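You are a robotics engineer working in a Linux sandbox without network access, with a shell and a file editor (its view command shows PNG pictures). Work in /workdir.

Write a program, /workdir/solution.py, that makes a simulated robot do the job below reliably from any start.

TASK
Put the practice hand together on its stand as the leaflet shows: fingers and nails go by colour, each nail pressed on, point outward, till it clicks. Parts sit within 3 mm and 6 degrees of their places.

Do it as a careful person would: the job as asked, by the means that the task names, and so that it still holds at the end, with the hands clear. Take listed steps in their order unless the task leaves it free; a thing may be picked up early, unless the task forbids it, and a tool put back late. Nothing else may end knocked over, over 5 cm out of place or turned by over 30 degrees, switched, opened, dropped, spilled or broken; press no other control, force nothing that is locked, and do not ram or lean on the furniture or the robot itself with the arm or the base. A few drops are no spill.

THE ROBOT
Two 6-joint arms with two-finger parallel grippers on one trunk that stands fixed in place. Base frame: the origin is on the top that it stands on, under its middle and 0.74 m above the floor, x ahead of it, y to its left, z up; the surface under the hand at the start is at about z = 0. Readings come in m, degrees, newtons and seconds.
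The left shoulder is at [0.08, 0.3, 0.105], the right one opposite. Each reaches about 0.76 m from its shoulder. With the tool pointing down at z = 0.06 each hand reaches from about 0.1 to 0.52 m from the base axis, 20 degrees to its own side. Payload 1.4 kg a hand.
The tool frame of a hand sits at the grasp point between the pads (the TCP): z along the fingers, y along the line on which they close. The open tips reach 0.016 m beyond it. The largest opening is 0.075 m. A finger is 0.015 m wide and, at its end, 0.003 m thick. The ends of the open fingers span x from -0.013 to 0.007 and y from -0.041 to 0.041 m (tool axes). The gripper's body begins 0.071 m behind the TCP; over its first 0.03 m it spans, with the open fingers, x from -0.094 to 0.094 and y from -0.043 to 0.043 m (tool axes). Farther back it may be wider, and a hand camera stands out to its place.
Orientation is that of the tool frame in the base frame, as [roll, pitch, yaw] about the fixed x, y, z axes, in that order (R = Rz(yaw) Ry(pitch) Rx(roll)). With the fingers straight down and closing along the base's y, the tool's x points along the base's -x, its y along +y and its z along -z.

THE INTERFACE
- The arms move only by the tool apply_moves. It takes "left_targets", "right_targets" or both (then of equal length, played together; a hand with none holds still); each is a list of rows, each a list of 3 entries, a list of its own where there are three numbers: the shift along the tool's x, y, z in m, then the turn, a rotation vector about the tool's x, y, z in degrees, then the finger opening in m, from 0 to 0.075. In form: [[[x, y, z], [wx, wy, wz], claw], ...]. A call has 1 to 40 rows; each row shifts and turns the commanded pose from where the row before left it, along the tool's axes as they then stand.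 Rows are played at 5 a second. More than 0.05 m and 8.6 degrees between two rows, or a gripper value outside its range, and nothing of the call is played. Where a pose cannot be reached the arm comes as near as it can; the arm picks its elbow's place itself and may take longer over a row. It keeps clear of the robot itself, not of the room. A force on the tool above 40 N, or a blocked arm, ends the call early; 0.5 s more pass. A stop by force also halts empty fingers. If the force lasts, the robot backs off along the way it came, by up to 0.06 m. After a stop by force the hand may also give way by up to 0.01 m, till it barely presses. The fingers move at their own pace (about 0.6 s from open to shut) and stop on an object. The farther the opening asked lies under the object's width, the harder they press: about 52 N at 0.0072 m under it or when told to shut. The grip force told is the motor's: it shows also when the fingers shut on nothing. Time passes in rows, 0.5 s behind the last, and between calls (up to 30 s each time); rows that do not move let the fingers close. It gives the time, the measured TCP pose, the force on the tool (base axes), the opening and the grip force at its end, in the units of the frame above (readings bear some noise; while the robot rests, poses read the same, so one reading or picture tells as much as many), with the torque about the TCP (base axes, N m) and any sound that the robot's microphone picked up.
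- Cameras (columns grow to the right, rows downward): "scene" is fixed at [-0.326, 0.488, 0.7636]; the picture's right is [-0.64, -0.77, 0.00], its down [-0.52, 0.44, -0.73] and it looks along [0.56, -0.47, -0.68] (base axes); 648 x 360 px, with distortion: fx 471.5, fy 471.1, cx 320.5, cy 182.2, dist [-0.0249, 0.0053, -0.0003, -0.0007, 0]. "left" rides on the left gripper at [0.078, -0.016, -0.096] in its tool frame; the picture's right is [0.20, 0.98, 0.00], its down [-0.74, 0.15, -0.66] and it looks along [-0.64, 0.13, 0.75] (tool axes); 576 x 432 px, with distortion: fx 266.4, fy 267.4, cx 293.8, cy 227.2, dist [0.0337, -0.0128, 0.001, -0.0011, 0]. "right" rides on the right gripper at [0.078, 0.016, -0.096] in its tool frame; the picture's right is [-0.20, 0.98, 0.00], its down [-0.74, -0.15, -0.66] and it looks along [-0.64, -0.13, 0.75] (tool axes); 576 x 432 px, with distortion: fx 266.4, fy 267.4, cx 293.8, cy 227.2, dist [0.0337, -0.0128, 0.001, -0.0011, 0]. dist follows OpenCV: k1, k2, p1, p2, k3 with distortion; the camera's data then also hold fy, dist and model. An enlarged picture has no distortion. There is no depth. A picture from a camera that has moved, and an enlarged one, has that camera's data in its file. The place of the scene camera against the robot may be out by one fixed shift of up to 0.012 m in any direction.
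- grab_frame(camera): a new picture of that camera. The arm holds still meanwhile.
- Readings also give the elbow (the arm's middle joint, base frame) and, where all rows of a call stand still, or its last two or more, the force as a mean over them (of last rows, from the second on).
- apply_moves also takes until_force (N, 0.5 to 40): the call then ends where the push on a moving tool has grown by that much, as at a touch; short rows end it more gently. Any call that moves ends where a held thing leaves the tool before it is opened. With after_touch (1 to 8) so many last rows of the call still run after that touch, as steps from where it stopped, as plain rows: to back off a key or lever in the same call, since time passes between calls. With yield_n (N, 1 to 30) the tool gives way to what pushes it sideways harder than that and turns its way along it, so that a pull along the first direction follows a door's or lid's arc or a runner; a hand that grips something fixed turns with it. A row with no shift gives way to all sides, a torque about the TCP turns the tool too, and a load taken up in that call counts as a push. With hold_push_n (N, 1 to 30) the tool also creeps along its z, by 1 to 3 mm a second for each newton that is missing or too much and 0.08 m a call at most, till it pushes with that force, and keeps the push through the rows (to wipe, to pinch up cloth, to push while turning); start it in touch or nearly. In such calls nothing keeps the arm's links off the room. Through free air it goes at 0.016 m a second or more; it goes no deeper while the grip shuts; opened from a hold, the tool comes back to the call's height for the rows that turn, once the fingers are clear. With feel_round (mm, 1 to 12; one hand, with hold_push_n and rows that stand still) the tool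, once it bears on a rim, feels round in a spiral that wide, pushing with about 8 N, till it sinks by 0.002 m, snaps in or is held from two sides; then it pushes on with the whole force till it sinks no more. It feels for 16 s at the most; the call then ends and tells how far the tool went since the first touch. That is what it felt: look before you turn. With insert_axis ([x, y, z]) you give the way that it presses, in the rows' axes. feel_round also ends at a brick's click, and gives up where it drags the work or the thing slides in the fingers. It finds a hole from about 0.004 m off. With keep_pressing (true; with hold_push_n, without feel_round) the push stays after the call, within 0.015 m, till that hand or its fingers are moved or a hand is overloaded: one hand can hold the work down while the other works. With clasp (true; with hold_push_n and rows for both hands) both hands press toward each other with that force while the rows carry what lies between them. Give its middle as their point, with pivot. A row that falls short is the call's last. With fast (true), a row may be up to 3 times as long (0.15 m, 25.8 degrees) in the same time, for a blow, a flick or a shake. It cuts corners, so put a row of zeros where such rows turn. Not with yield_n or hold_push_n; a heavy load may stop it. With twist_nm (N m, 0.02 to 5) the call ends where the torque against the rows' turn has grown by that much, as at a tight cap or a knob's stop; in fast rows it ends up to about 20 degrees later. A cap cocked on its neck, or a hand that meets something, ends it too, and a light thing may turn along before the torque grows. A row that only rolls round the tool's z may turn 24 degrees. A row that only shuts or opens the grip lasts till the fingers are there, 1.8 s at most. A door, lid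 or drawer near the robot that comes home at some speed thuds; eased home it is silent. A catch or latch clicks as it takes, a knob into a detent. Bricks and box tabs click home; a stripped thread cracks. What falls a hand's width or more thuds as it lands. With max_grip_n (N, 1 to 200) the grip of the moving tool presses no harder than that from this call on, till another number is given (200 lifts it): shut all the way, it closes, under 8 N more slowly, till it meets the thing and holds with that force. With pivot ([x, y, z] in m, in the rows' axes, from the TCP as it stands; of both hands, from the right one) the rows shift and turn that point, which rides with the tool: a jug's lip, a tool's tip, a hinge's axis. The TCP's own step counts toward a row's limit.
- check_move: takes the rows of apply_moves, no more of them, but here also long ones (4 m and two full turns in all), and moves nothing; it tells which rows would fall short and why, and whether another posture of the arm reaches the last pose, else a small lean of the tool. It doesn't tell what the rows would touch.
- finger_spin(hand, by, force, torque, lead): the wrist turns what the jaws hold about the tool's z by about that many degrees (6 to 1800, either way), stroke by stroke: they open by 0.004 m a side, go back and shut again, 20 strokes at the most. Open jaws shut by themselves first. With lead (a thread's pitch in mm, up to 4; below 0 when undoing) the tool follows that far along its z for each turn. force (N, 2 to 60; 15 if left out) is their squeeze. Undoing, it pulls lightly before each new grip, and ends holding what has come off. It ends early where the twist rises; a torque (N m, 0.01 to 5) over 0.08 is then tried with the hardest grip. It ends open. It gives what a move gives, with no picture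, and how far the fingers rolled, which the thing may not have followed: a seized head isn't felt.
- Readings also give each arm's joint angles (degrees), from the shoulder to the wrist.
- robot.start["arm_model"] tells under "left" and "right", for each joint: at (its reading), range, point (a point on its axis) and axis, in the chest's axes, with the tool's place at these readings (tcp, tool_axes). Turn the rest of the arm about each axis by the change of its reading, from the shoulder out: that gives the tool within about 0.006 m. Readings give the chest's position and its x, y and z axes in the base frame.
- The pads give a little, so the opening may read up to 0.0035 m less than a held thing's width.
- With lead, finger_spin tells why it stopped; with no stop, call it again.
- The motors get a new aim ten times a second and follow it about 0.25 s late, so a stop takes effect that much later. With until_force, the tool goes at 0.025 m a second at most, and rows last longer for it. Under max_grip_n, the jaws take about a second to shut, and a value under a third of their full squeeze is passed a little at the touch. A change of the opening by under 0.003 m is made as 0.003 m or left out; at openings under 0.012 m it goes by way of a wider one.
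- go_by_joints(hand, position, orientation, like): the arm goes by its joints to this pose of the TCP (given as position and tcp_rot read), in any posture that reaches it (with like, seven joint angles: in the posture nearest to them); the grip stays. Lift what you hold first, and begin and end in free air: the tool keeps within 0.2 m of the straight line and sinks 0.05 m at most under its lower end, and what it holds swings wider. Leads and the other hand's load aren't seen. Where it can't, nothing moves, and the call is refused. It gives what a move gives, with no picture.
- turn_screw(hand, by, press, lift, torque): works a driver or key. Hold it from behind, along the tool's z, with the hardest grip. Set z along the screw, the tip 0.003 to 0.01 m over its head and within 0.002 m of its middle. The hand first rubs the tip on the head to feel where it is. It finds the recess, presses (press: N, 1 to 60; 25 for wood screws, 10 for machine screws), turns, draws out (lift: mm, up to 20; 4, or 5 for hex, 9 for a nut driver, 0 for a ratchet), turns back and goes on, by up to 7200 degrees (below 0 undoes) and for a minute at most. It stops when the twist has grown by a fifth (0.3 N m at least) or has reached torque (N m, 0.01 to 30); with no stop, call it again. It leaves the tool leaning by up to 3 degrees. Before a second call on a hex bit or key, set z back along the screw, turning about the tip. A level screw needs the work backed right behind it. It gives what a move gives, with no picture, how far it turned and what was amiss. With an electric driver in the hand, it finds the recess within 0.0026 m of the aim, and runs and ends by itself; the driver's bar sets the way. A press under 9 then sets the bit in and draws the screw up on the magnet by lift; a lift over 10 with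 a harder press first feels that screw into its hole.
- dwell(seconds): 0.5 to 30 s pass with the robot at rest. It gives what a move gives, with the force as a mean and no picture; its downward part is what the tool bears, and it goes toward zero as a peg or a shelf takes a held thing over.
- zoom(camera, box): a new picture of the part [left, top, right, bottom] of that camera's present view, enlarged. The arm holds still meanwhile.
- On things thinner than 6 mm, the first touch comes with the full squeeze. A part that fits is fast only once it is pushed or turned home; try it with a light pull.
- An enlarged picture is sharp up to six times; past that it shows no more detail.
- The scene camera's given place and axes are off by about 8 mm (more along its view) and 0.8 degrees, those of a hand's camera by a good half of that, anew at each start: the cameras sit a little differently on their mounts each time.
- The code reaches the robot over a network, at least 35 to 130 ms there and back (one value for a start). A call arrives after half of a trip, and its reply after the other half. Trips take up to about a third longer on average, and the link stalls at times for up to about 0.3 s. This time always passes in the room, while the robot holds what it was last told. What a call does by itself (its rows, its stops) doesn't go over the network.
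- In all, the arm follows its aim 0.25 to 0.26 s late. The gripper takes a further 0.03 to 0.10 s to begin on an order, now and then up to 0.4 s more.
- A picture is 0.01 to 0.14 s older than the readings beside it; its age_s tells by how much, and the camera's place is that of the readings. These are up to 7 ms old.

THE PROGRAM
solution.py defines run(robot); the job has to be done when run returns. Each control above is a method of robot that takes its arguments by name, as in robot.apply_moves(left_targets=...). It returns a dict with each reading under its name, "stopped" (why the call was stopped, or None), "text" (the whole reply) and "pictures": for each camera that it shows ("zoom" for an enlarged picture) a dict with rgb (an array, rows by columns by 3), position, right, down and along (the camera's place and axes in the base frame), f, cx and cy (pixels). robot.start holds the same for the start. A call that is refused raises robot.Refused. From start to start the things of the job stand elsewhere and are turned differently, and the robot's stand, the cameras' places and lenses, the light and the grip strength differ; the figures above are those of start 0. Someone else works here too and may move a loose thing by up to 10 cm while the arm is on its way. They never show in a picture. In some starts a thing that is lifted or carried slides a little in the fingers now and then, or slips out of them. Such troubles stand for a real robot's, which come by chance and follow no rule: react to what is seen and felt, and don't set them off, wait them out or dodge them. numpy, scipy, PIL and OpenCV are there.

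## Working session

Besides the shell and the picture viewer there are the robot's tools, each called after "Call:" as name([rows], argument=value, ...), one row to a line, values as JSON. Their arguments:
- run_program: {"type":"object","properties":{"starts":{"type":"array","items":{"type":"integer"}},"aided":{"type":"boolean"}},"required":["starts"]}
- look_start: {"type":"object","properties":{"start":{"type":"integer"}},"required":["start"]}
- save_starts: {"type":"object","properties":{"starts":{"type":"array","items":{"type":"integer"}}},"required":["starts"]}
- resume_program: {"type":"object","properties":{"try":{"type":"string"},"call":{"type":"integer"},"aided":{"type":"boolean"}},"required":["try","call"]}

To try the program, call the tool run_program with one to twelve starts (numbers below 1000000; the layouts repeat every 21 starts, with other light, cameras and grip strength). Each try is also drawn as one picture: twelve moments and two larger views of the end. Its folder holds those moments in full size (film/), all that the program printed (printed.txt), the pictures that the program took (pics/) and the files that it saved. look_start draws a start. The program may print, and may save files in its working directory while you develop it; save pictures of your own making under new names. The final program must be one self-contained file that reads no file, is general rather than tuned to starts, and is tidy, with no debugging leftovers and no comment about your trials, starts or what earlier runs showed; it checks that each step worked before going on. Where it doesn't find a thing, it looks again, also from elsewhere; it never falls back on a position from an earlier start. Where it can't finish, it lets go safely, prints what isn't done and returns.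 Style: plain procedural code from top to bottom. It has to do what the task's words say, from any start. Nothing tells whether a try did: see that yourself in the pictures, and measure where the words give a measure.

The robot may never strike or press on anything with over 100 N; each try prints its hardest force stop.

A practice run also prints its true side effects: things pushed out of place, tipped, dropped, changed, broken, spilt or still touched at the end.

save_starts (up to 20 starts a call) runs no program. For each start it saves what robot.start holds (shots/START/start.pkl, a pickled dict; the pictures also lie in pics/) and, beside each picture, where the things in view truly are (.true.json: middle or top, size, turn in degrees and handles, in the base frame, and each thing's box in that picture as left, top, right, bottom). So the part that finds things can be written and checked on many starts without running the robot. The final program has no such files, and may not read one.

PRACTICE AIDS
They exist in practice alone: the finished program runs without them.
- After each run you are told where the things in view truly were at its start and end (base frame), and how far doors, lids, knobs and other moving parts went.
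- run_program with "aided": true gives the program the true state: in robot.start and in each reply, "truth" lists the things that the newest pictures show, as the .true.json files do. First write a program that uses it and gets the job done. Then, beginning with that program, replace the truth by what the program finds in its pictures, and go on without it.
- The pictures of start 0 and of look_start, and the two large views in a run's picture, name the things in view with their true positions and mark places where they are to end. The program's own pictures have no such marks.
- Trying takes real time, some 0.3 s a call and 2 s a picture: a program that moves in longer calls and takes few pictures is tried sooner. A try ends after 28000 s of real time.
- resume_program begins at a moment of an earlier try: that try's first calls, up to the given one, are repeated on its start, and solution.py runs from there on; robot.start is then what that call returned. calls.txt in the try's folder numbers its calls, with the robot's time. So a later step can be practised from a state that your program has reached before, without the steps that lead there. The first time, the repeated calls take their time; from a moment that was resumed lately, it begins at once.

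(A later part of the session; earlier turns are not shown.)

```bash
cd /workdir && cat src/10_geometry.py src/20_shapes.py
```

```text
"""Put the practice hand together on its stand: palm, then fingers, then nails.

Poses are 4x4 matrices in metres. One Kalman filter holds the arms' joint errors, the
cameras' mounts and the poses of all things; every picture of a known shape refines it.
"""
from types import SimpleNamespace as Record

import cv2
import numpy as np
from scipy.interpolate import PchipInterpolator
from scipy.ndimage import grey_dilation
from scipy.spatial import ConvexHull
from scipy.spatial.transform import Rotation

MM = 0.001
DEG = np.pi / 180
X, Y, Z = 0, 1, 2
UP = np.array([0.0, 0.0, 1.0])


class Setback(Exception):
    """A step did not go as planned. The job looks again and goes on from what it finds."""


# ---------------------------------------------------------------- geometry

def shift(x=0.0, y=0.0, z=0.0):
    x, y, z = np.broadcast_arrays(x, y, z)
    pose = np.tile(np.eye(4), x.shape + (1, 1))
    pose[..., :3, 3] = np.stack([x, y, z], -1)
    return pose


def spin(axis, angle):
    angle = np.asarray(angle, float)
    pose = np.tile(np.eye(4), angle.shape + (1, 1))
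    a, b = (axis + 1) % 3, (axis + 2) % 3
    pose[..., a, a] = pose[..., b, b] = np.cos(angle)
    pose[..., b, a] = np.sin(angle)
    pose[..., a, b] = -pose[..., b, a]
    return pose


def frame(axes, origin):
    pose = np.eye(4)
    pose[:3, :3], pose[:3, 3] = axes, origin
    return pose


def inverse(pose):
    return np.linalg.inv(pose)


def carry(pose, points):
    """Points (n x 3) seen from the frame that the pose, or each of many poses, is given in."""
    return np.asarray(points, float) @ np.swapaxes(pose[..., :3, :3], -1, -2) + pose[..., None, :3, 3]


def nudged(pose, step):
    """The pose shifted and turned about its own origin by a six-vector in the outer axes."""
    step = np.asarray(step, float)
    turn = Rotation.from_rotvec(step[..., 3:].reshape(-1, 3)).as_matrix().reshape(step.shape[:-1] + (3, 3))
    result = pose + np.zeros(step.shape[:-1] + (4, 4))
    result[..., :3, :3] = turn @ pose[..., :3, :3]
    result[..., :3, 3] += step[..., :3]
    return result


def step_between(start, end):
    """The six-vector that nudges start into end."""
    turn = end[..., :3, :3] @ np.swapaxes(start[..., :3, :3], -1, -2)
    turn = Rotation.from_matrix(turn.reshape(-1, 3, 3)).as_rotvec().reshape(turn.shape[:-2] + (3,))
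    return np.concatenate([end[..., :3, 3] - start[..., :3, 3], turn], -1)


def raised(pose, height):
    return shift(z=height) @ pose


def heading(pose):
    """How far the pose's y axis is turned from the base's y axis, seen from above."""
    return np.arctan2(-pose[..., 0, 1], pose[..., 1, 1])


def length(vectors):
    return np.linalg.norm(vectors, axis=-1)


def dot(first, second):
    return (first * second).sum(-1, keepdims=True)


def unit(vectors):
    return vectors / np.maximum(length(vectors), 1e-12)[..., None]


def combinations(*ranges):
    return [values.ravel() for values in np.meshgrid(*ranges, indexing="ij")]


def ring(x, y, z, radius, count=20):
    angles = np.arange(count) * 2 * np.pi / count
    return np.c_[x + radius * np.cos(angles), y + radius * np.sin(angles), np.full(count, z)]


def box(xs, ys, zs):
    return np.stack(combinations(xs, ys, zs), -1).astype(float)


def prism(corners, bottom, top):
    return np.array([(x, y, z) for x, y in np.asarray(corners)[:, :2] for z in (bottom, top)], float)


def solid(corners):
    """The faces of the convex hull of corners in mm, as rows of outward normal and offset in m."""
    return np.unique(ConvexHull(np.asarray(corners) * MM).equations.round(6), axis=0)


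def gap_to(faces, points):
    """About how far points lie outside a solid; below zero inside it."""
    return (points @ faces[:, :3].T + faces[:, 3]).max(-1)


def gap_to_solids(solids, points):
    return np.min([gap_to(faces, points) for faces in solids], 0)


def hides(faces, eye, points, margin):
    """Whether a solid, grown by margin, lies between the eye and each point."""
    start = faces[:, :3] @ eye + faces[:, 3] - margin
    slope = (points - eye) @ faces[:, :3].T
    reach = -start / np.where(np.abs(slope) < 1e-12, 1e-12, slope)
    enters = np.where(slope < 0, reach, 0).max(-1)
    leaves = np.where(slope >= 0, reach, np.inf).min(-1)
    return (enters < leaves) & (enters < 1)


# ---------------------------------------------------------------- shapes
# Sizes in this section are in mm. A shape has solids, for sight lines and clearance, and
# marks: convex outlines that show in a picture as a step of a known tone.

COLOURS = ("red", "yellow", "green", "blue", "purple")
TONES = {"red": (2, -1, -1), "yellow": (1, 1, -2), "green": (-3, 2, 1), "blue": (-1, 0, 1),
         "purple": (1, -2, 1), "skin": (3, -1, -2), "dark": (-1, -1, -1), "bright": (1, 1, 1)}

PLATE_TOP = 12
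PIN_TOP = 29
HOLDER_TOP = 5
POST_TOP = 20
PIN_MIDDLE = (8.5, -40.0)
HOLES = (-19.1, 19.1)
PALM_TOP = 21.1
WRIST_WIDTH = 47.9
DOTS = {"red": (-33.14, -1.46, 20.35), "yellow": (-26.42, 42.51, 20.1), "green": (-8.06, 47.89, 21.9),
        "blue": (10.03, 45.22, 21.9), "purple": (26.14, 35.76, 20.65)}
SOCKETS = {"red": (-45.2, 4.97, 62.2), "yellow": (-31.77, 55.55, 22.2), "green": (-9.13, 61.6, 4.5),
           "blue": (13.03, 58.64, -12.8), "purple": (33.43, 47.48, -32.0)}
PALM_PINCHES = ((0, -62, 0, 45), (-21.4, 62.5, 13, 14), (2.3, 64, -4, 14), (24.7, 56.5, -22, 14),
                (-40.5, 53, 12, 5), (40.3, 45, -18, 4), (-50, -0.5, 52, 5), (-43.5, 14.5, 62, 6))
SOCKET_RADIUS = 6.9
SOCKET_MOUTH = 9.6
SLOT_PLACES = {"red": 46.0, "yellow": 66.1, "green": 75.3, "blue": 68.25, "purple": 52.0}
FINGER_WIDTHS = {"red": 17.8, "yellow": 17.3, "green": 17.3, "blue": 17.15, "purple": 16.4}
BED_TOP = 9.15
TAB_MIDDLE = -3.5
TAB_DEPTH = 5.8
TAB_WIDTH = 3


def mark(corners, tone, count, noise=0.1, keep=None):
    return Record(corners=np.asarray(corners, float) * MM, tone=unit(np.array(TONES[tone], float)),
                  count=count, noise=noise * MM, keep=keep)


def shape(solids, marks):
    parts = [np.asarray(part, float) * MM for part in solids]
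    corners = np.vstack(parts)
    size = length(np.ptp(corners, axis=0))
    filled = np.vstack([start + share * (part - start) for part in parts for start in part[::max(len(part) // 6, 1)]
                        for share in (0.25, 0.5, 0.75, 1)])
    filled = filled[np.argsort(filled[:, Z], kind="stable")]
    spaced = np.unique(np.round(filled / (size / 9)), axis=0, return_index=True)[1]
    return Record(solids=[solid(part) for part in solids], parts=parts, marks=marks,
                  corners=corners[ConvexHull(corners).vertices], points=filled[spaced])


def middle_of(body):
    return (body.shape.corners.min(0) + body.shape.corners.max(0)) / 2


def radius_of(body):
    return length(body.shape.corners - middle_of(body)).max()


def stand_shape():
    rim = np.vstack([ring(x, y, 0, 20) for x in (-87.5, 87.5) for y in (-106.5, 106.5)])
    plate = prism(rim, 0, PLATE_TOP - 0.5)
    x, y = PIN_MIDDLE
    pins = [box((x - 3.5, x + 3.5), (y + at - 3.5, y + at + 3.5), (PLATE_TOP, PIN_TOP - 2)) for at in HOLES]
    heads = [np.vstack([ring(x, y + at, PIN_TOP, 2.6), ring(x, y + at, PIN_TOP - 1.5, 4)]) for at in HOLES]
    return shape([plate] + pins, [mark(plate, "dark", 200, 0.6)] + [mark(head, "bright", 16, 0.3) for head in heads])


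def holder_shape():
    plate = box((-110, 110), (-22, 22), (0, HOLDER_TOP))
    posts = [box((x - 4.5, x + 4.5), (-11, 4), (HOLDER_TOP, POST_TOP)) for x in range(-88, 89, 44)]
    return shape([plate] + posts, [mark(plate, "bright", 80, 0.6)])


def leaflet_shape():
    """A card folded like a tent, with its print toward -y."""
    return shape([[(x, y, z) for x in (-210, 210) for y, z in ((-96.5, 0), (96.5, 0), (-3, 265), (3, 265))]], [])


def trunk_shape():
    """The robot's post with the space behind it, and the foot and plate of each arm."""
    post = [prism(ring(0, 0, 0, 24), 0, 900), prism(ring(0, 0, 0, 46), 0, 60), box((-300, -90), (-200, 200), (0, 900))]
    feet = [prism(ring(60, y, 0, 45), 0, 110) for y in (-300, 300)]
    plates = [box((20, 100), (y - 102, y + 102), (0, 20)) for y in (-300, 300)]
    return shape(post + feet + plates, [])


def palm_shape(width=WRIST_WIDTH):
    """The palm is soft: it is as much narrower as its wrist is squeezed."""
    wrist = box((-22.3, 22.3), (-74.5, -30), (0, 18))
    back = prism([(23, -33), (34, -21), (42, 50), (32, 57), (18, 65), (9, 68), (-5, 69), (-15, 68), (-30, 64), (-41, 59),
                  (-44, 46), (-42, 22), (-23, -33)], 0, 18)
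    heel = prism([(-23, -33), (-56, 0), (-56, 5), (-51, 15), (-42, 20), (0, 0)], 0, 18)
    squeeze = (min(width / WRIST_WIDTH, 1), 1, 1)
    dots = [mark(ring(*DOTS[colour], 4.06) * squeeze, colour, 16) for colour in COLOURS]
    holes = [mark(ring(0, y, PALM_TOP, 4.5) * squeeze, "dark", 16, 0.2) for y in HOLES]
    return shape([part * squeeze for part in (wrist, back, heel)], dots + holes)


def finger_section(y, width, top, insets):
    levels = (0, 0.08, 0.25, 0.5, 0.7, 0.85, 0.95, 1)
    return [(side * (width / 2 - inset), y, level * top) for level, inset in zip(levels, insets) for side in (-1, 1)]


def finger_shape(colour):
    """The origin lies under the ball's middle, with y toward the tip."""
    slot = SLOT_PLACES[colour]
    levels = ((0, 5.2), (2, 5.75), (5, 6.1), (8, 6.25), (10, 6.35), (12, 6.2), (14, 5.4), (15.3, 3.6), (16, 0.5))
    ball = np.vstack([ring(0, 0, z, radius, 24) for z, radius in levels])
    neck = box((-4.1, 4.1), (4, 16), (0, 12))
    rounded, flat = (2.2, 1, 0.2, 0, 0.33, 1.3, 2.95, 4.85), (1.8, 1.15, 0.4, 0, 0, 0, 0.13, 2.05)
    body = finger_section(16, FINGER_WIDTHS[colour], 15.35, rounded) + finger_section(slot - 10.5, 16.9, 15.35, rounded)
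    nose = ((-10.5, 16.05), (3, 16.1), (7, 15.05), (9.5, 12.5), (11.1, 5.65))
    tip = [corner for y, width in nose for corner in finger_section(slot + y, width, BED_TOP, flat)]
    return shape([ball, neck, body, tip], [
        mark(ball, colour, 32, 0.15, lambda at: at[:, Y] < 3.5 * MM),
        mark(box((-1.95, 1.95), (slot - 4.75, slot + 4.75), (BED_TOP - 0.3,)), "dark", 28),
        mark(body, "skin", 40, 0.25, lambda at: np.abs(at[:, Y] / MM - (slot + 5.5) / 2) < (slot - 30) / 2),
        mark(tip, "skin", 40, 0.15, lambda at: at[:, Y] > (slot - 9) * MM)])


def nail_shell(steps, arcs):
    """Points on a nail's shell. The origin is the middle of its rim, with y toward the point."""
    stations = (0, 0.04, 0.12, 0.3, 0.55, 0.75, 0.9, 1)
    half_widths = (2.32, 5.04, 6.94, 7.65, 7.67, 7.01, 5.47, 2.65)
    heights = (2.7, 4.91, 5.96, 6.37, 6.06, 5.73, 4.97, 2.97)
    along = (1 - np.cos(np.linspace(0, np.pi, steps)))[:, None] / 2
    around = np.linspace(-np.pi / 2, np.pi / 2, arcs)
    x = PchipInterpolator(stations, half_widths)(along) * np.sin(around)
    z = PchipInterpolator(stations, heights)(along) * np.abs(np.cos(around)) ** 0.65
    return np.stack(np.broadcast_arrays(x, 27.7 * (along - 0.5), z), -1).reshape(-1, 3)


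def nail_shape(colour):
    tab = box((-TAB_WIDTH / 2, TAB_WIDTH / 2), (TAB_MIDDLE - 4.2, TAB_MIDDLE + 4.2), (-TAB_DEPTH, 0))
    return shape([nail_shell(7, 5), tab], [mark(nail_shell(19, 13), colour, 72, 0.12)])


def seat_on_stand():
    return shift(PIN_MIDDLE[X] * MM, PIN_MIDDLE[Y] * MM, PLATE_TOP * MM)


def seat_on_palm(colour):
    x, y, angle = SOCKETS[colour]
    return shift(x * MM, y * MM) @ spin(Z, angle * DEG)


def seat_on_finger(colour):
    return shift(0, (SLOT_PLACES[colour] - TAB_MIDDLE) * MM, BED_TOP * MM)


# A jaw's outline in the tool frame, as x, distance from its inner face, and z: down the outer
# edge on the camera's side, round the tip, and back up the slanted edge.
JAW_OUTLINE = np.array([(7.77, 15.38, -34), (7.48, 10.52, -22), (7.24, 7.13, -13.25), (6.93, 5.52, -3),
                        (7.07, 2.33, 13.96), (6, 0, 14.47), (-5.2, -0.19, 13.74), (-26.9, 0.54, -11),
                        (-48.35, 2.11, -35)])
JAW_SLICES = ((14.3, -5, 2.3), (-3, -20, 5.5), (-13, -29, 7.2), (-34, -48, 15.4), (-71, -80, 24))
JAW_FRONT = 7.2
TIP = np.array([0, 0, 15.5]) * MM
WIDE_OPEN = 0.075
HOUSING = box((-94, 6), (-43, 43), (-130, -71))
GRIPPER_POINTS = np.vstack([box(np.linspace(-94, 6, 7), np.linspace(-45, 45, 7), (-71,)),
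                            box((-94, -69, -44, -19, 6), (-45, -22, 0, 22, 45), (-105,)),
                            box((30, 55), (-20, 0, 20), (-110,)), box((68, 91), (-34, -17, 0, 17, 34), (-82,)),
                            box((108,), (-34, -17, 0, 17, 34), (-101, -115))]) * MM


def jaw_solids(opening):
    """The gripper's housing, and each jaw as a stack of wedges."""
    return [solid(HOUSING)] + [solid([(x, side * (opening / 2 / MM + y), z) for z, back, thick in pair
                                      for x in (back, JAW_FRONT) for y in (0, thick)])
                               for side in (-1, 1) for pair in zip(JAW_SLICES, JAW_SLICES[1:])]


def jaw_points(opening):
    """Points round both jaws, closest together at their ends."""
    depths, backs, thicknesses = np.array(JAW_SLICES[::-1], float).T
    levels = ((TIP[Z] / MM, 4), (11.5, 2), (7, 3), (2, 2), (-4, 3), (-12, 2), (-22, 3), (-34, 2), (-52, 3))
    jaw = np.array([(x, y, z) for z, count in levels for x in np.linspace(np.interp(z, depths, backs), JAW_FRONT, count)
                    for y in (0, np.interp(z, depths, thicknesses))]) * MM + np.multiply.outer(opening, [(0, 0.5, 0)])
    return np.concatenate([jaw, jaw * (1, -1, 1)], -2)
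```

```bash
cd /workdir && cat src/30_arm.py src/40_filter.py
```

```text
# ---------------------------------------------------------------- arm model

UPPER_ARM = 0.264
FOREARM = (0.245, 0.06)
WRIST = 0.074
SHOULDER_OUT = 0.02
SHOULDER_HEIGHT = 0.105
FLANGE = spin(Y, np.pi / 2) @ shift(0.044, 0, 0.1663)
JOINT_LOW = np.array([-140, -22, 29, -84, -82, -114]) * DEG
JOINT_HIGH = np.array([140, 105, 142, 84, 82, 114]) * DEG
JOINT_RESERVE = 3 * DEG
LOOKOUT = np.array([0, -10, 70, 80, 0, 0]) * DEG
PERCH = np.array([0, -10, 48, 80, 0, 0]) * DEG
DOWN = spin(Y, np.pi)
LINK_RADIUS = 0.05
STIFFNESS = np.array([80, 80, 80, 10, 10, 10])
MASSES = (1.47, 0.98, 0.47, 0.40, 0.5)
# By joint: its give per N m of load, the play that the load takes up, the play that it trails by,
# how far its aim usually leads it, the band round that in which friction holds it, and the spread
# of its fixed and of its passing error.
GIVE = np.array([0, 0.05, 0, 0.37, 0.38, 0]) * DEG
LOADED_PLAY = np.array([0, 0, 0, 0.1, 0.12, 0]) * DEG
TRAILING_PLAY = np.array([0.17, 0.03, 0.02, 0.02, 0.05, 0.03]) * DEG
USUAL_LEAD = np.array([0, -0.1, -0.3, 0.2, 0, 0]) * DEG
FRICTION_BAND = np.array([0.2, 0.55, 0.35, 0.3, 0.37, 0.29]) * DEG
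BIAS_SPREAD = np.array([0.7, 0.8, 0.9, 2.5, 1.8, 2.5]) * DEG
SLACK_SPREAD = np.array([0.06, 0.04, 0.05, 0.1, 0.1, 0.2]) * DEG
USUAL_FOOTING = np.array([0, 0, -1.2 * MM, 0, -0.74 * DEG, 0])
FOOTING_SPREAD = np.array([15 * MM, 2.5 * MM, 3 * MM, 0.4 * DEG, 0.4 * DEG, 0])


def links(base, q):
    """The frames of shoulder, elbow, wrist, neck and tool at joint angles q (... x 6)."""
    q = np.moveaxis(np.asarray(q), -1, 0)
    shoulder = base @ spin(Z, q[0]) @ shift(SHOULDER_OUT) @ spin(Y, q[1])
    elbow = shoulder @ shift(z=UPPER_ARM) @ spin(Y, q[2] - np.pi / 2)
    wrist = elbow @ shift(FOREARM[0], 0, FOREARM[1]) @ spin(Y, q[3])
    neck = wrist @ shift(WRIST) @ spin(Z, -q[4])
    return shoulder, elbow, wrist, neck, neck @ spin(X, q[5]) @ FLANGE


def joints_for(base, tool):
    """Joint angles that put the tool at a pose, or at each of many; NaN where it is too far."""
    neck = inverse(base) @ tool @ inverse(FLANGE)
    out = neck[..., :3, 3]
    swing = np.arctan2(out[..., Y], out[..., X])
    axes = spin(Z, -swing) @ neck
    pitch = np.arctan2(-axes[..., 2, 0], axes[..., 0, 0])
    pitch = np.where(pitch < -np.pi / 2, pitch + 2 * np.pi, pitch)
    radius = length(out[..., :2]) - SHOULDER_OUT - WRIST * np.cos(pitch)
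    height = out[..., Z] + WRIST * np.sin(pitch)
    forearm = np.hypot(*FOREARM)
    cosine = (radius ** 2 + height ** 2 - UPPER_ARM ** 2 - forearm ** 2) / (2 * UPPER_ARM * forearm)
    bend = np.where(np.abs(cosine) < 1, np.arccos(np.clip(cosine, -1, 1)), np.nan)
    lean = np.arctan2(radius, height) - np.arctan2(forearm * np.sin(bend), UPPER_ARM + forearm * np.cos(bend))
    elbow = bend + np.arctan2(FOREARM[1], FOREARM[0])
    return np.stack([swing, lean, elbow, pitch + np.pi / 2 - lean - elbow,
                     np.arcsin(np.clip(-axes[..., 1, 0], -1, 1)),
                     np.arctan2(-axes[..., 1, 2], axes[..., 1, 1])], -1)


def joint_room(q):
    """How far the tightest joint is from its limit; below zero beyond it."""
    return np.nan_to_num(np.minimum(q - JOINT_LOW, JOINT_HIGH - q).min(-1), nan=-1.0)


def droop(base, q):
    """How far each joint gives under the arm's own weight."""
    shoulder, elbow, wrist, neck, tool = links(base, q)
    places = [pose[..., :3, 3] for pose in (shoulder, elbow, wrist, neck)]
    middles = [(places[0] + places[1]) / 2, (places[1] + places[2]) / 2, 0.2 * places[2] + 0.8 * places[3],
               places[3] + 0.01 * tool[..., :3, Z], places[3] + 0.08 * tool[..., :3, Z]]
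    axes = [shoulder[..., :3, Y]] * 3 + [-neck[..., :3, Z]]
    torques = np.zeros(np.shape(q))
    for joint, (place, axis) in enumerate(zip(places, axes)):
        lever = sum(mass * (middle - place) for mass, middle in zip(MASSES[joint:], middles[joint:]))
        torques[..., joint + 1] = (np.cross(lever, (0, 0, -9.81)) * axis).sum(-1)
    return GIVE * torques + LOADED_PLAY * np.tanh(torques / 0.05)


def joint_errors(arm, q, errors):
    """True minus read joint angles. An arm's errors are six biases, six slacks and a nudge of its base."""
    return errors[..., :6] + errors[..., 6:12] + droop(arm.base, q) + TRAILING_PLAY * arm.play


def true_links(arm, q, errors=None):
    """Where an arm's links truly are when its joints read q."""
    errors = arm.errors if errors is None else errors
    return links(nudged(arm.base, errors[..., 12:]), q + joint_errors(arm, q, errors))


def tool_pose(arm, errors=None):
    return true_links(arm, arm.q, errors)[-1]


def readings_for(arm, tool):
    """What the joints have to read for the tool truly to be at a pose."""
    q = joints_for(nudged(arm.base, arm.errors[12:]), tool)
    return q - joint_errors(arm, q, arm.errors)

# ---------------------------------------------------------------- what is known, and how well

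def claim_slots(job, spreads):
    """Make room in the filter for more unknowns."""
    first = len(job.covariance)
    job.covariance = np.pad(job.covariance, (0, len(spreads)))
    slots = np.arange(first, first + len(spreads))
    job.covariance[slots, slots] = np.square(spreads)
    return slots


def new_body(job, name, kind, form=None, colour=None):
    """Something with a pose: in the base frame, or in the tool frame while a hand has it."""
    body = Record(name=name, kind=kind, shape=form, colour=colour, pose=None, hand=None, seen=False,
                  seated=False, clicked=False, parent=None, seat=None, slots=claim_slots(job, np.zeros(6)))
    job.bodies.append(body)
    return body


def spread(x, y, z, about_x, about_y, about_z):
    """Standard deviations of a pose, given in mm and degrees."""
    return np.array([x * MM, y * MM, z * MM, about_x * DEG, about_y * DEG, about_z * DEG])


def certainty(*deviations):
    """The information matrix for standard deviations of a pose in mm and degrees."""
    return np.diag(spread(*deviations) ** -2)


def assume(job, body, pose, spreads, hand=None):
    """Forget what was known of a body's pose and begin anew from a guess."""
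    body.pose, body.hand = pose, hand
    job.covariance[body.slots, :] = job.covariance[:, body.slots] = 0
    job.covariance[body.slots, body.slots] = np.square(spreads)


def loosen(job, body, spreads, about=None):
    """Allow that a body has shifted, and turned about its origin or about a point in its outer frame."""
    changes = np.diag(spreads)
    if about is not None:
        changes[:, :3] += np.cross(changes[:, 3:], body.pose[:3, 3] - about)
    job.covariance[np.ix_(body.slots, body.slots)] += changes.T @ changes


def place_of(body, changes=None):
    """A body's pose in the base frame, if need be for each row of changes to the unknowns."""
    pose = body.pose if changes is None else nudged(body.pose, changes[..., body.slots])
    if body.hand is None:
        return pose
    errors = None if changes is None else body.hand.errors + changes[..., body.hand.slots]
    return tool_pose(body.hand, errors) @ pose


def slopes_of(job, pose_for):
    """A pose that depends on the unknowns, and its slopes by them (6 x unknowns)."""
    poses = pose_for(np.vstack([np.zeros(len(job.covariance)), 1e-6 * np.eye(len(job.covariance))]))
    return poses[0], step_between(poses[0], poses[1:]).T / 1e-6


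def rebase(job, body, pose_for, spreads, hand=None):
    """Give a body a pose that follows from other unknowns, keeping the ties between them."""
    pose, slopes = slopes_of(job, pose_for)
    ties = slopes @ job.covariance
    job.covariance[body.slots, :] = ties
    job.covariance[:, body.slots] = ties.T
    job.covariance[np.ix_(body.slots, body.slots)] = ties @ slopes.T + np.diag(np.square(spreads))
    body.pose, body.hand = pose, hand


def attach(job, body, arm, spreads):
    rebase(job, body, lambda changes: inverse(place_of(arm.jaws, changes)) @ place_of(body, changes), spreads, arm)
    arm.load = body


def detach(job, arm, spreads):
    body, arm.load = arm.load, None
    body.seen = False
    if body.kind == "palm":
        body.shape = palm_shape()
    rebase(job, body, lambda changes: place_of(body, changes), spreads)


def sighting(job, camera, body):
    """A body's expected pose before a camera, with its slopes and covariance."""
    pose, slopes = slopes_of(job, lambda changes: inverse(place_of(camera, changes)) @ place_of(body, changes))
    return pose, slopes, slopes @ job.covariance @ slopes.T + 1e-12 * np.eye(6)


def apply_changes(job, changes):
    for arm in job.arms:
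        arm.errors = arm.errors + changes[arm.slots]
    for body in job.bodies:
        if body.pose is not None:
            body.pose = nudged(body.pose, changes[body.slots])


def learn(job, camera, body, seen, information):
    """Take in a body's pose before a camera, known with this information matrix."""
    total = np.zeros(len(job.covariance))
    for _ in range(3):
        expected, slopes, prior = sighting(job, camera, body)
        gain = job.covariance @ slopes.T @ np.linalg.solve(np.eye(6) + information @ prior, information)
        changes = gain @ (step_between(expected, seen) + slopes @ total) - total
        apply_changes(job, changes)
        total += changes
    job.covariance -= gain @ slopes @ job.covariance
    job.covariance = (job.covariance + job.covariance.T) / 2


def note_joints(job, arm, path):
    """Follow an arm along read joint angles; what was learnt of its slack fades as it moves."""
    path = np.vstack([arm.q, path])
    for turns in np.diff(path, axis=0):
        arm.play = np.clip(arm.play - turns / (0.15 * DEG), -1, 1)
    moved = np.maximum(np.abs(path - arm.q).max(0) - 0.06 * DEG, 0)
    kept = np.exp(-moved / (4 * DEG) - moved.sum() / (60 * DEG))
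    slots = arm.slots[6:12]
    arm.errors[6:12] *= kept
    job.covariance[slots, :] *= kept[:, None]
    job.covariance[:, slots] *= kept
    job.covariance[slots, slots] += (1 - kept ** 2) * SLACK_SPREAD ** 2
    job.covariance[arm.slots[:6], arm.slots[:6]] += (0.015 * DEG) ** 2 * moved.sum()
    arm.q = path[-1]
```

```bash
cd /workdir && cat src/50_seeing.py src/60_moving.py
```

```text
# ---------------------------------------------------------------- pictures

def picture_pose(picture):
    left, _, right = np.linalg.svd(np.array([picture["right"], picture["down"], picture["along"]]).T)
    return frame(left @ right, picture["position"])


def take_view(job, camera, window=None):
    """An undistorted picture of a window of a camera's view, or of all of it."""
    window = [0, 0, *camera.size] if window is None else window
    reply = listen(job, job.robot.zoom(camera=camera.name, box=[int(round(edge)) for edge in window]))
    picture = reply["pictures"]["zoom"]
    if camera.hand:
        read = picture_pose(picture) @ inverse(camera.nominal)
        note_joints(job, camera.hand, joints_for(camera.hand.base, read))
    image = cv2.GaussianBlur(picture["rgb"].astype(np.float32) / 255, (0, 0), 0.7)
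    return Record(camera=camera, image=image, focal=picture["f"], centre=np.array([picture["cx"], picture["cy"]]),
                  size=np.array(image.shape[1::-1]), pose=place_of(camera))


def project(lens, points):
    """Pixels of points that are given in the frame of a camera or view."""
    return points[..., :2] / np.maximum(points[..., 2:], 1e-3) * lens.focal + lens.centre


def pixels_of(view, points):
    return project(view, carry(inverse(view.pose), points))


def within(lens, pixels, border=2):
    return ((pixels > border) & (pixels < lens.size - 1 - border)).all(-1)


def view_of(job, camera, points, margin):
    """A picture enlarged on points in the base frame, with a margin in m round them."""
    seen = carry(inverse(place_of(camera)), points)
    pixels = np.clip(project(camera, seen), 0, camera.size)
    low, high = pixels.min(0), pixels.max(0)
    border = margin * camera.focal / max(seen[:, Z].mean(), 0.05)
    half = camera.size / 2 * np.clip(((high - low + 2 * border) / camera.size).max(), 1 / 6, 1)
    middle = np.clip((low + high) / 2, half, camera.size - half)
    return take_view(job, camera, [*(middle - half), *(middle + half)])


def sample(image, pixels):
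    """An image's values at any array of pixel places."""
    flat = pixels.reshape(-1, 2).astype(np.float32)
    padded = np.pad(flat, ((0, -len(flat) % 1024), (0, 0))).reshape(-1, 1024, 2)
    values = cv2.remap(image, padded, None, cv2.INTER_LINEAR, borderMode=cv2.BORDER_REPLICATE)
    return values.reshape((-1,) + image.shape[2:])[:len(flat)].reshape(pixels.shape[:-1] + image.shape[2:])


def solids_of(body):
    return jaw_solids(body.hand.opening) if body.kind == "jaws" else body.shape.solids


def in_sight(job, eye, points, ignored=(), margin=0.4 * MM):
    """Whether no known thing lies between an eye and each point, all in the base frame."""
    clear = np.ones(len(points), bool)
    for body in job.bodies:
        if body.kind == "camera" or body.pose is None or any(body is other for other in ignored):
            continue
        back = inverse(place_of(body))
        local_eye, local = carry(back, [eye])[0], carry(back, points)
        short = local + unit(local_eye - local) * (1.2 * MM + 3 * margin)
        for faces in solids_of(body):
            clear &= ~hides(faces, local_eye, short, margin)
    return clear


# ---------------------------------------------------------------- fitting shapes to pictures

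def hull_outline(view, pose, part):
    """Evenly spaced points round a mark's outline, in the body's frame, and their outward normals."""
    pixels = project(view, carry(pose, part.corners))
    order = cv2.convexHull(pixels.astype(np.float32), returnPoints=False)[:, 0]
    following = np.roll(order, -1)
    sides = pixels[following] - pixels[order]
    ends = np.cumsum(length(sides))
    places = (np.arange(part.count) + 0.5) / part.count * ends[-1]
    side = np.searchsorted(ends, places)
    share = 1 - (ends[side] - places) / np.maximum(length(sides[side]), 1e-9)
    depths = carry(pose, part.corners)[:, Z]
    near, far = depths[order[side]], depths[following[side]]
    share = (share * near / (share * near + (1 - share) * far))[:, None]
    points = part.corners[order[side]] * (1 - share) + part.corners[following[side]] * share
    kept = part.keep(points) if part.keep else np.ones(len(points), bool)
    return points[kept], unit(sides[side][kept, ::-1] * (1, -1))


def jaw_outline(view, pose, arm):
    counts = (5, 4, 4, 8, 2, 4, 7, 7)
    points, ahead = [], []
    for side in (-1, 1):
        corners = JAW_OUTLINE * MM * (1, side, 1) + (0, side * arm.opening / 2, 0)
        face_shows = arm.opening > 0.03 and arm.opening / 2 - side * arm.camera.nominal[Y, 3] > 0.012
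        for start, end, count in zip(corners, corners[1:], counts if face_shows else counts[:5]):
            points += [start + (end - start) * (k + 0.5) / count for k in range(count)]
            ahead += [unit(end - start) * 0.1 * MM] * count
    points = np.array(points)
    along = unit(project(view, carry(pose, points + ahead)) - project(view, carry(pose, points)))
    return points, along[:, ::-1] * (1, -1)


def outline(job, view, body, pose):
    """The points of a body's marks that should show in a view, with normal, tone and noise of each."""
    if body.kind == "jaws":
        points, normals = jaw_outline(view, pose, body.hand)
        tones, noise = np.zeros((len(points), 3)), np.full(len(points), 0.15 * MM)
        shows = np.ones(len(points), bool)
    else:
        parts = [hull_outline(view, pose, part) for part in body.shape.marks]
        counts = [len(part[0]) for part in parts]
        points, normals = (np.vstack(column) for column in zip(*parts))
        tones = np.repeat([part.tone for part in body.shape.marks], counts, 0)
        noise = np.repeat([part.noise for part in body.shape.marks], counts)
        eye = inverse(pose)[:3, 3]
        shows = in_sight(job, view.pose[:3, 3], carry(view.pose @ pose, points), [body])
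        for faces in body.shape.solids:
            shows &= ~hides(faces, eye, points + unit(eye - points) * MM, -0.5 * MM)
    seen = carry(pose, points)
    shows &= within(view, project(view, seen), 4) & (seen[:, Z] > 0.03)
    return Record(points=points[shows], normals=normals[shows], tones=tones[shows], noise=noise[shows])


def find_edges(view, pixels, line, reach):
    """For each outline point, how far along its normal the best fitting edge lies, and its strength."""
    stride = max(0.5, reach.max() / 24)
    offsets = np.arange(-reach.max() - 2 * stride, reach.max() + 2.5 * stride, stride)
    across = pixels[:, None] + offsets[:, None] * line.normals[:, None]
    along = line.normals[:, None, ::-1] * (1, -1)
    profiles = sum(sample(view.image, across + side * along) for side in (-1.5, 0, 1.5)) / 3
    inner, outer, offsets = profiles[:, :-4], profiles[:, 4:], offsets[2:-2]
    ratio = np.log((inner + 0.04) / (outer + 0.04))
    match = (unit(ratio) * line.tones[:, None]).sum(-1)
    match = np.where(line.tones.any(-1)[:, None], np.clip(3 * match - 0.2, 0, 1), 1)
    strength = length(np.sqrt(inner + 0.02) - np.sqrt(outer + 0.02)) * match
    favoured = strength * np.exp(-0.7 * (offsets / reach[:, None]) ** 2) * (np.abs(offsets) <= reach[:, None])
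    best = np.clip(favoured.argmax(1), 1, len(offsets) - 2)
    before, peak, after = (strength[np.arange(len(best)), best + k] for k in (-1, 0, 1))
    fine = np.clip((before - after) / np.minimum(2 * (before - 2 * peak + after), -1e-6), -1, 1)
    return offsets[best] + stride * fine, peak


def pixel_slopes(view, pose, points):
    """Pixels of a body's points and their slopes by a nudge of its pose (points x 2 x 6)."""
    pixels = project(view, carry(nudged(pose, np.vstack([np.zeros(6), 1e-6 * np.eye(6)])), points))
    return pixels[0], np.moveaxis(pixels[1:] - pixels[0], 0, -1) / 1e-6


def best_offset(view, pixels, line, radius):
    """The shift in the picture, up to a radius, that lays an outline best on edges."""
    stride = max(1.0, radius / 14)
    shifts = np.stack(combinations(*[np.arange(-radius, radius + stride, stride)] * 2), -1)
    image = np.log(cv2.GaussianBlur(view.image, (0, 0), stride) + 0.04)
    places, out = pixels + shifts[:, None], (1 + stride) * line.normals
    ratio = sample(image, places - out) - sample(image, places + out)
    steps = np.where(line.tones.any(-1), (ratio * line.tones).sum(-1), length(ratio))
    score = np.clip(steps, -0.1, 0.4).mean(1) * np.exp(-0.15 * (length(shifts) / radius) ** 2)
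    return shifts[score.argmax()]


def fit_outline(job, view, body, expected, prior, start=None):
    """Fit a body's pose before the camera to the edges in a view, within what was expected."""
    pose, pull = expected if start is None else start, np.linalg.inv(prior)
    line = outline(job, view, body, pose)
    if len(line.points) < 12:
        return None
    if start is None:
        pixels, slopes = pixel_slopes(view, pose, line.points)
        middle = slopes.mean(0)
        scatter = middle @ prior @ middle.T
        offset = best_offset(view, pixels, line, np.clip(3.5 * np.sqrt(np.linalg.eigvalsh(scatter)[-1]), 4, 90))
        pose = nudged(pose, prior @ middle.T @ np.linalg.solve(scatter + np.eye(2), offset))
    for reach in (2.5, 1.6, 1.0, 0.7, 0.5, 0.5):
        line = outline(job, view, body, pose)
        if len(line.points) < 12:
            return None
        scale = view.focal / carry(pose, line.points)[:, Z]
        noise = np.hypot(line.noise * scale, 0.4)
        pixels = project(view, carry(pose, line.points))
        offsets, strength = find_edges(view, pixels, line, np.maximum(reach * MM * scale, 3 * noise))
        targets = pixels + offsets[:, None] * line.normals
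        trust = np.clip((strength - 0.015) / 0.05, 0, 1)
        for _ in range(3):
            pixels, slopes = pixel_slopes(view, pose, line.points)
            slopes = (slopes * line.normals[..., None]).sum(1)
            misses = ((targets - pixels) * line.normals).sum(1)
            weights = trust / (1 + (misses / (noise * 4 * reach)) ** 2) ** 2 / noise ** 2 / 4
            # A blurred edge may lie a little inside or outside the true one, all round alike.
            shared = weights @ slopes / (weights.sum() + (body.kind == "jaws") * 1e9 + 1 / 0.5 ** 2)
            information = (slopes - shared).T @ (weights[:, None] * slopes)
            urge = (slopes - shared).T @ (weights * misses)
            pose = nudged(pose, np.linalg.solve(information + pull, urge - pull @ step_between(expected, pose)))
    away = step_between(expected, pose)
    information = information + 1e-4 * pull
    agree = (trust > 0.25) & (np.abs(misses) < 2.5 * noise)
    return Record(pose=pose, information=information, seen=nudged(pose, np.linalg.solve(information, pull @ away)),
                  surprise=np.sqrt(away @ pull @ away), match=agree.mean(), count=agree.sum(), middle=carry(pose, line.points).mean(0),
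                  quality=np.mean(trust * np.exp(-0.5 * (misses / noise) ** 2)))


def tempered(fit):
    """A fit's information, with the errors that no number of edge points averages out."""
    sight = unit(fit.middle)
    errors = np.diag(spread(0.1, 0.1, 0.1, 0.25, 0.25, 0.25))
    errors[:, :3] += np.cross(errors[:, 3:], fit.pose[:3, 3] - fit.middle)
    errors = np.vstack([errors, np.r_[0.006 * length(fit.middle) * sight, 0, 0, 0]])
    return np.linalg.solve(np.eye(6) + fit.information @ errors.T @ errors, fit.information)


def observe(job, view, body, least_match=0.55):
    """Look for a body in a view where it is expected; if it is there, learn from it."""
    view.pose = place_of(view.camera)
    expected, _, prior = sighting(job, view.camera, body)
    fit = fit_outline(job, view, body, expected, prior)
    if fit is None or fit.match < least_match or fit.surprise > 10 * fit.match:
        return False
    if fit.surprise > 4:
        loosen(job, body, (fit.surprise - 4) * (spread(1, 1, 1, 1, 1, 1) if body.hand else spread(1.5, 1.5, 0, 0, 0, 0.7)))
    learn(job, view.camera, body, fit.seen, tempered(fit))
    view.pose = place_of(view.camera)
    return True


def corners_of(body):
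    return carry(place_of(body), body.shape.corners)


def doubt_of(job, camera, body):
    """How far off a body may be from where a camera expects it, in m."""
    return np.sqrt(np.trace(sighting(job, camera, body)[2][:2, :2]))


def marks_in_view(job, camera, body):
    view = Record(**{**vars(camera), "pose": place_of(camera)})
    return outline(job, view, body, inverse(view.pose) @ place_of(body))


def look_at(job, camera, body, **limits):
    """Take a picture of those marks of a body that should show, and learn from it if they do."""
    marks = marks_in_view(job, camera, body).points
    points = carry(place_of(body), marks) if len(marks) >= 12 else corners_of(body)
    return observe(job, view_of(job, camera, points, 5 * MM + 3 * doubt_of(job, camera, body)), body, **limits)


def calibrate_camera(job, arm):
    """Find where a hand's camera sits, from how its own jaws look at three openings."""
    window = np.array([0.26, 0.28, 0.76, 0.78]) * np.tile(arm.camera.size, 2)
    for opening in (0.02, 0.045, WIDE_OPEN):
        set_opening(job, arm, opening)
        view = take_view(job, arm.camera, window)
        expected, _, prior = sighting(job, arm.camera, arm.jaws)
        line = outline(job, view, arm.jaws, expected)
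        span = np.linspace(-1, 1, 25) * np.clip(3 * np.sqrt(np.trace(prior[:3, :3]) / 3), 1.5 * MM, 16 * MM)
        trials = shift(*combinations(span, span, span)) @ expected
        image = cv2.GaussianBlur(np.sqrt(view.image.mean(2)), (0, 0), 2.5)
        pixels = project(view, carry(trials, line.points))
        steps = np.abs(sample(image, pixels + 4 * line.normals) - sample(image, pixels - 4 * line.normals))
        fit = fit_outline(job, view, arm.jaws, expected, prior, trials[np.minimum(steps, 0.15).sum(1).argmax()])
        if fit and fit.match > 0.6 and fit.surprise < 6:
            learn(job, arm.camera, arm.jaws, fit.seen, fit.information)



# ---------------------------------------------------------------- moving
# The joints are springs with dry friction: each comes to rest a little short of its aim. How much
# is learnt as the arm moves, and a push is made by leading the aims farther beyond the joints.

def read_pose(reply, side):
    turn = Rotation.from_euler("xyz", reply[side + "_tcp_rot"], degrees=True)
    return frame(turn.as_matrix(), reply[side + "_position"])


def rows_for(arm, aims):
    """Rows that lead from the present aim through joint aims, split where they would be too long."""
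    corners = np.vstack([arm.aim, aims])
    tools = links(arm.base, corners)[-1]
    steps = step_between(tools[:-1], tools[1:])
    counts = np.maximum(length(steps[:, :3]) / 0.042, length(steps[:, 3:]) / (7.5 * DEG)).astype(int) + 1
    between = [np.linspace(start, end, count + 1)[1:] for start, end, count in zip(corners, aims, counts)]
    tools = links(arm.base, np.vstack([arm.aim] + between))[-1]
    steps = step_between(np.eye(4), inverse(tools[:-1]) @ tools[1:])
    return [[step[:3].tolist(), (step[3:] / DEG).tolist(), float(arm.grip)] for step in steps]


def listen(job, reply):
    job.clicks += sum(sound in str(reply.get("heard", "")) for sound in ("snap", "click"))
    return reply


def renew_aim(job, arm):
    """Rows are steps from the robot's aim, so give it an aim that is known, right where the arm is."""
    aim, arm.adrift = arm.q + USUAL_LEAD, False
    tool = links(arm.base, aim)[-1]
    try:
        reply = job.robot.go_by_joints(
            hand=arm.side, position=tool[:3, 3].tolist(), like=list(arm.angles),
            orientation=Rotation.from_matrix(tool[:3, :3]).as_euler("xyz", degrees=True).tolist())
    except job.robot.Refused as refusal:
        say('REFUSED', refusal)
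        return
    arm.aim, arm.lead = aim, USUAL_LEAD
    note_joints(job, arm, joints_for(arm.base, read_pose(reply, arm.side)))
    say('renewed', arm.side, ((arm.aim - arm.q) / DEG).round(2).tolist())


def send(job, arm, aims, **options):
    """Play joint aims in one call, and see that it ran to its end with the load still in the jaws."""
    reply = listen(job, job.robot.apply_moves(**{arm.side + "_targets": rows_for(arm, aims)}, **options))
    stopped, fell_short = reply["stopped"], "out of reach" in reply["text"]
    reached = joints_for(arm.base, read_pose(reply, arm.side))
    on_the_way = [] if stopped or fell_short else [q for q in aims[:-1] if abs(q[0] - reached[0]) > DEG]
    note_joints(job, arm, np.array(on_the_way + [reached]))
    arm.aim = reached if stopped else aims[-1]
    arm.angles, arm.opening = reply[arm.side + "_joint angles"], max(reply[arm.side + "_opening"], 0.0)
    for each in job.arms:
        each.adrift |= bool(stopped)
    if fell_short and not stopped:
        renew_aim(job, arm)
    if arm.load is not None and ("left the tool" in str(stopped) or arm.opening < arm.width / 2 - 2 * MM):
        body = arm.load
        detach(job, arm, np.zeros(6))
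        raise Setback(f"the {body.name} slipped out of the jaws")
    if stopped or fell_short:
        raise Setback(f"the {arm.side} arm stopped short")


def band_of(arm, q):
    """How far friction holds each joint from its aim. The shoulder's grows as the arm stretches out."""
    reach = length((links(arm.base, q)[2][..., :3, 3] - arm.foot)[..., :2])
    return arm.band * np.maximum(reach[..., None] / 0.32, 0.5) ** np.array([0, 1, 0, 0, 0, 0])


def lead_of(arm, q):
    """How far the aims have to lead the joints, with the weight of the load."""
    if arm.load is None:
        return arm.lead
    return arm.lead + HANDLING[arm.load.kind].weight * point_slopes(arm, arm.load.pose[:3, 3], q)[Z] / STIFFNESS


def learn_friction(arm, turned, ways):
    """Fit the band in which friction holds each joint to where the joint has come to rest."""
    ways = np.where(ways != 0, ways, np.sign(turned) * (np.abs(turned) > 0.1 * DEG))
    lag, band = arm.aim - arm.q - lead_of(arm, arm.q), band_of(arm, arm.q)
    beyond = lag - np.where(ways != 0, ways * band, np.clip(lag, -band, band))
    gain = 0.6 if np.abs(turned).max() < 10 * DEG else 0.3
    arm.lead = np.clip(arm.lead + np.where(ways != 0, gain, 1) * np.clip(beyond, -0.6 * DEG, 0.6 * DEG), -2 * DEG, 2 * DEG)
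    arm.band = np.clip(arm.band + 0.15 * ways * beyond * (gain > 0.5), 0.7 * FRICTION_BAND, 1.5 * FRICTION_BAND)


def follow(job, arm, path, free=True):
    """Move through read joint angles, a row for each."""
    aims, ways, before, start = [], np.zeros(6), arm.q, arm.q
    for q in path:
        moving = np.abs(q - before) > 0.02 * DEG
        ways, before = np.where(moving, np.sign(q - before), ways), np.where(moving, q, before)
        aims.append(q + lead_of(arm, q) + ways * band_of(arm, q))
    for first in range(0, len(aims), 30):
        send(job, arm, aims[first:first + 30])
    if free:
        miss = step_between(*links(arm.base, np.array([path[-1], arm.q]))[-1])
        H.misses.append(np.r_[np.abs(arm.q - start).max(), miss, arm.lead, arm.band, start, path[-1], arm.aim, arm.q, H.t])
        if length(miss[:3]) > 0.02 or length(miss[3:]) > 4 * DEG:
            say('DESYNC', arm.side, mmdeg(miss), 'at', arm.q / DEG)
            renew_aim(job, arm)
            raise Setback(f"the {arm.side} arm was held up")
        learn_friction(arm, arm.q - start, ways)


def line_between(start, end, pace):
    """Poses along a straight line from after its start to its end, at most pace metres apart."""
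    step = step_between(start, end)
    count = int(max(1, np.ceil(length(step[:3]) / pace), np.ceil(length(step[3:]) / (5 * DEG))))
    return nudged(start, np.linspace(0, 1, count + 1)[1:, None] * step)


def path_through(arm, tools):
    path = readings_for(arm, np.array(tools))
    if joint_room(path).min() < -JOINT_RESERVE:
        raise Setback(f"the {arm.side} arm cannot reach")
    return path


def glide(job, arm, tool, pace=0.015, free=True):
    """Move the tool along a straight line."""
    follow(job, arm, path_through(arm, line_between(tool_pose(arm), tool, pace)), free)


def sweep(arm, start, end):
    """Joint angles on the way from start to end, eased at both ends and close enough together to be rows."""
    tools = links(arm.base, np.linspace(start, end, 21))[-1]
    steps = step_between(tools[:-1], tools[1:])
    count = int(20 * max(length(steps[:, :3]).max() / 0.03, length(steps[:, 3:]).max() / (6 * DEG))) + 1
    shares = np.r_[0.4, np.arange(1, count), count - 0.4, count] / count
    return start + shares[:, None] * (end - start)


def point_slopes(arm, spot, q=None):
    """How a spot of the tool moves with each joint (3 x 6), where the arm is or at joint angles q."""
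    q = arm.q if q is None else q
    places = carry(links(arm.base, q + np.vstack([np.zeros(6), 1e-6 * np.eye(6)]))[-1], [spot])[:, 0]
    return (places[1:] - places[0]).T / 1e-6


def spot_at(arm, spot):
    return carry(tool_pose(arm), [spot])[0]


def home_in(job, arm, spot, target, tolerance, drop=0.0):
    """Bring a spot of the tool to where the shoulder alone would lower it by drop onto a target.

    The wrist and the shoulder are moved first, since they take the finest steps.
    """
    lead = arm.lead
    for attempt in range(8):
        slopes = point_slopes(arm, spot)
        miss = target - spot_at(arm, spot) + drop * slopes[:, 1] / slopes[Z, 1]
        if attempt > 2 and length(miss) > 5 * MM:
            arm.lead = lead
            raise Setback(f"something is in the way of the {arm.side} hand")
        shares = (slopes * (0.005, 0.3, 0.005, 1, 1, 0)).T
        turns = shares @ np.linalg.solve(slopes @ shares, miss)
        shifts = np.abs(turns) * length(slopes.T) / tolerance / (1, 6 if drop else 1, 1, 1, 1, 1)
        if shifts.max() < 1:
            return
        follow(job, arm, [arm.q + np.clip(turns, -2 * DEG, 2 * DEG) * (shifts > 0.7)])


def sink(job, arm, depth):
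    """Lower the tool by the shoulder alone, which leaves the wrist as it was set."""
    q = arm.q.copy()
    q[1] -= depth / point_slopes(arm, TIP)[Z, 1]
    follow(job, arm, np.linspace(arm.q, q, 5)[1:], free=False)


def push(job, arm, tools, spot, force):
    """Lead the tool through poses while a spot of it pushes with a force in N, given in the base's axes."""
    send(job, arm, path_through(arm, tools) + arm.lead + force @ point_slopes(arm, spot) / STIFFNESS)


def press(job, arm, spot, forces):
    """Push straight down with growing forces until something clicks, then ease off.

    It also ends where the spot skids aside. Returns whether it clicked, and how the spot moved.
    """
    start, clicks, moved = tool_pose(arm), job.clicks, np.zeros(3)
    for force in forces:
        push(job, arm, [raised(start, moved[Z])] * 2, spot, -force * UP)
        moved = spot_at(arm, spot) - carry(start, [spot])[0]
        say(' force', force, moved * 1000)
        if moved[Z] < -0.02 or length(moved[:2]) > 4 * MM or job.clicks > clicks:
            break
    for share in (0.4, 0):
        push(job, arm, [tool_pose(arm)] * 2, spot, -share * force * UP)
    return job.clicks > clicks, moved


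def set_opening(job, arm, opening, force=200):
    """Open or shut the jaws where they are, and wait for them."""
    arm.grip = opening
    send(job, arm, np.tile(arm.q + arm.lead, (2 if force > 60 else 7, 1)), max_grip_n=force)
```

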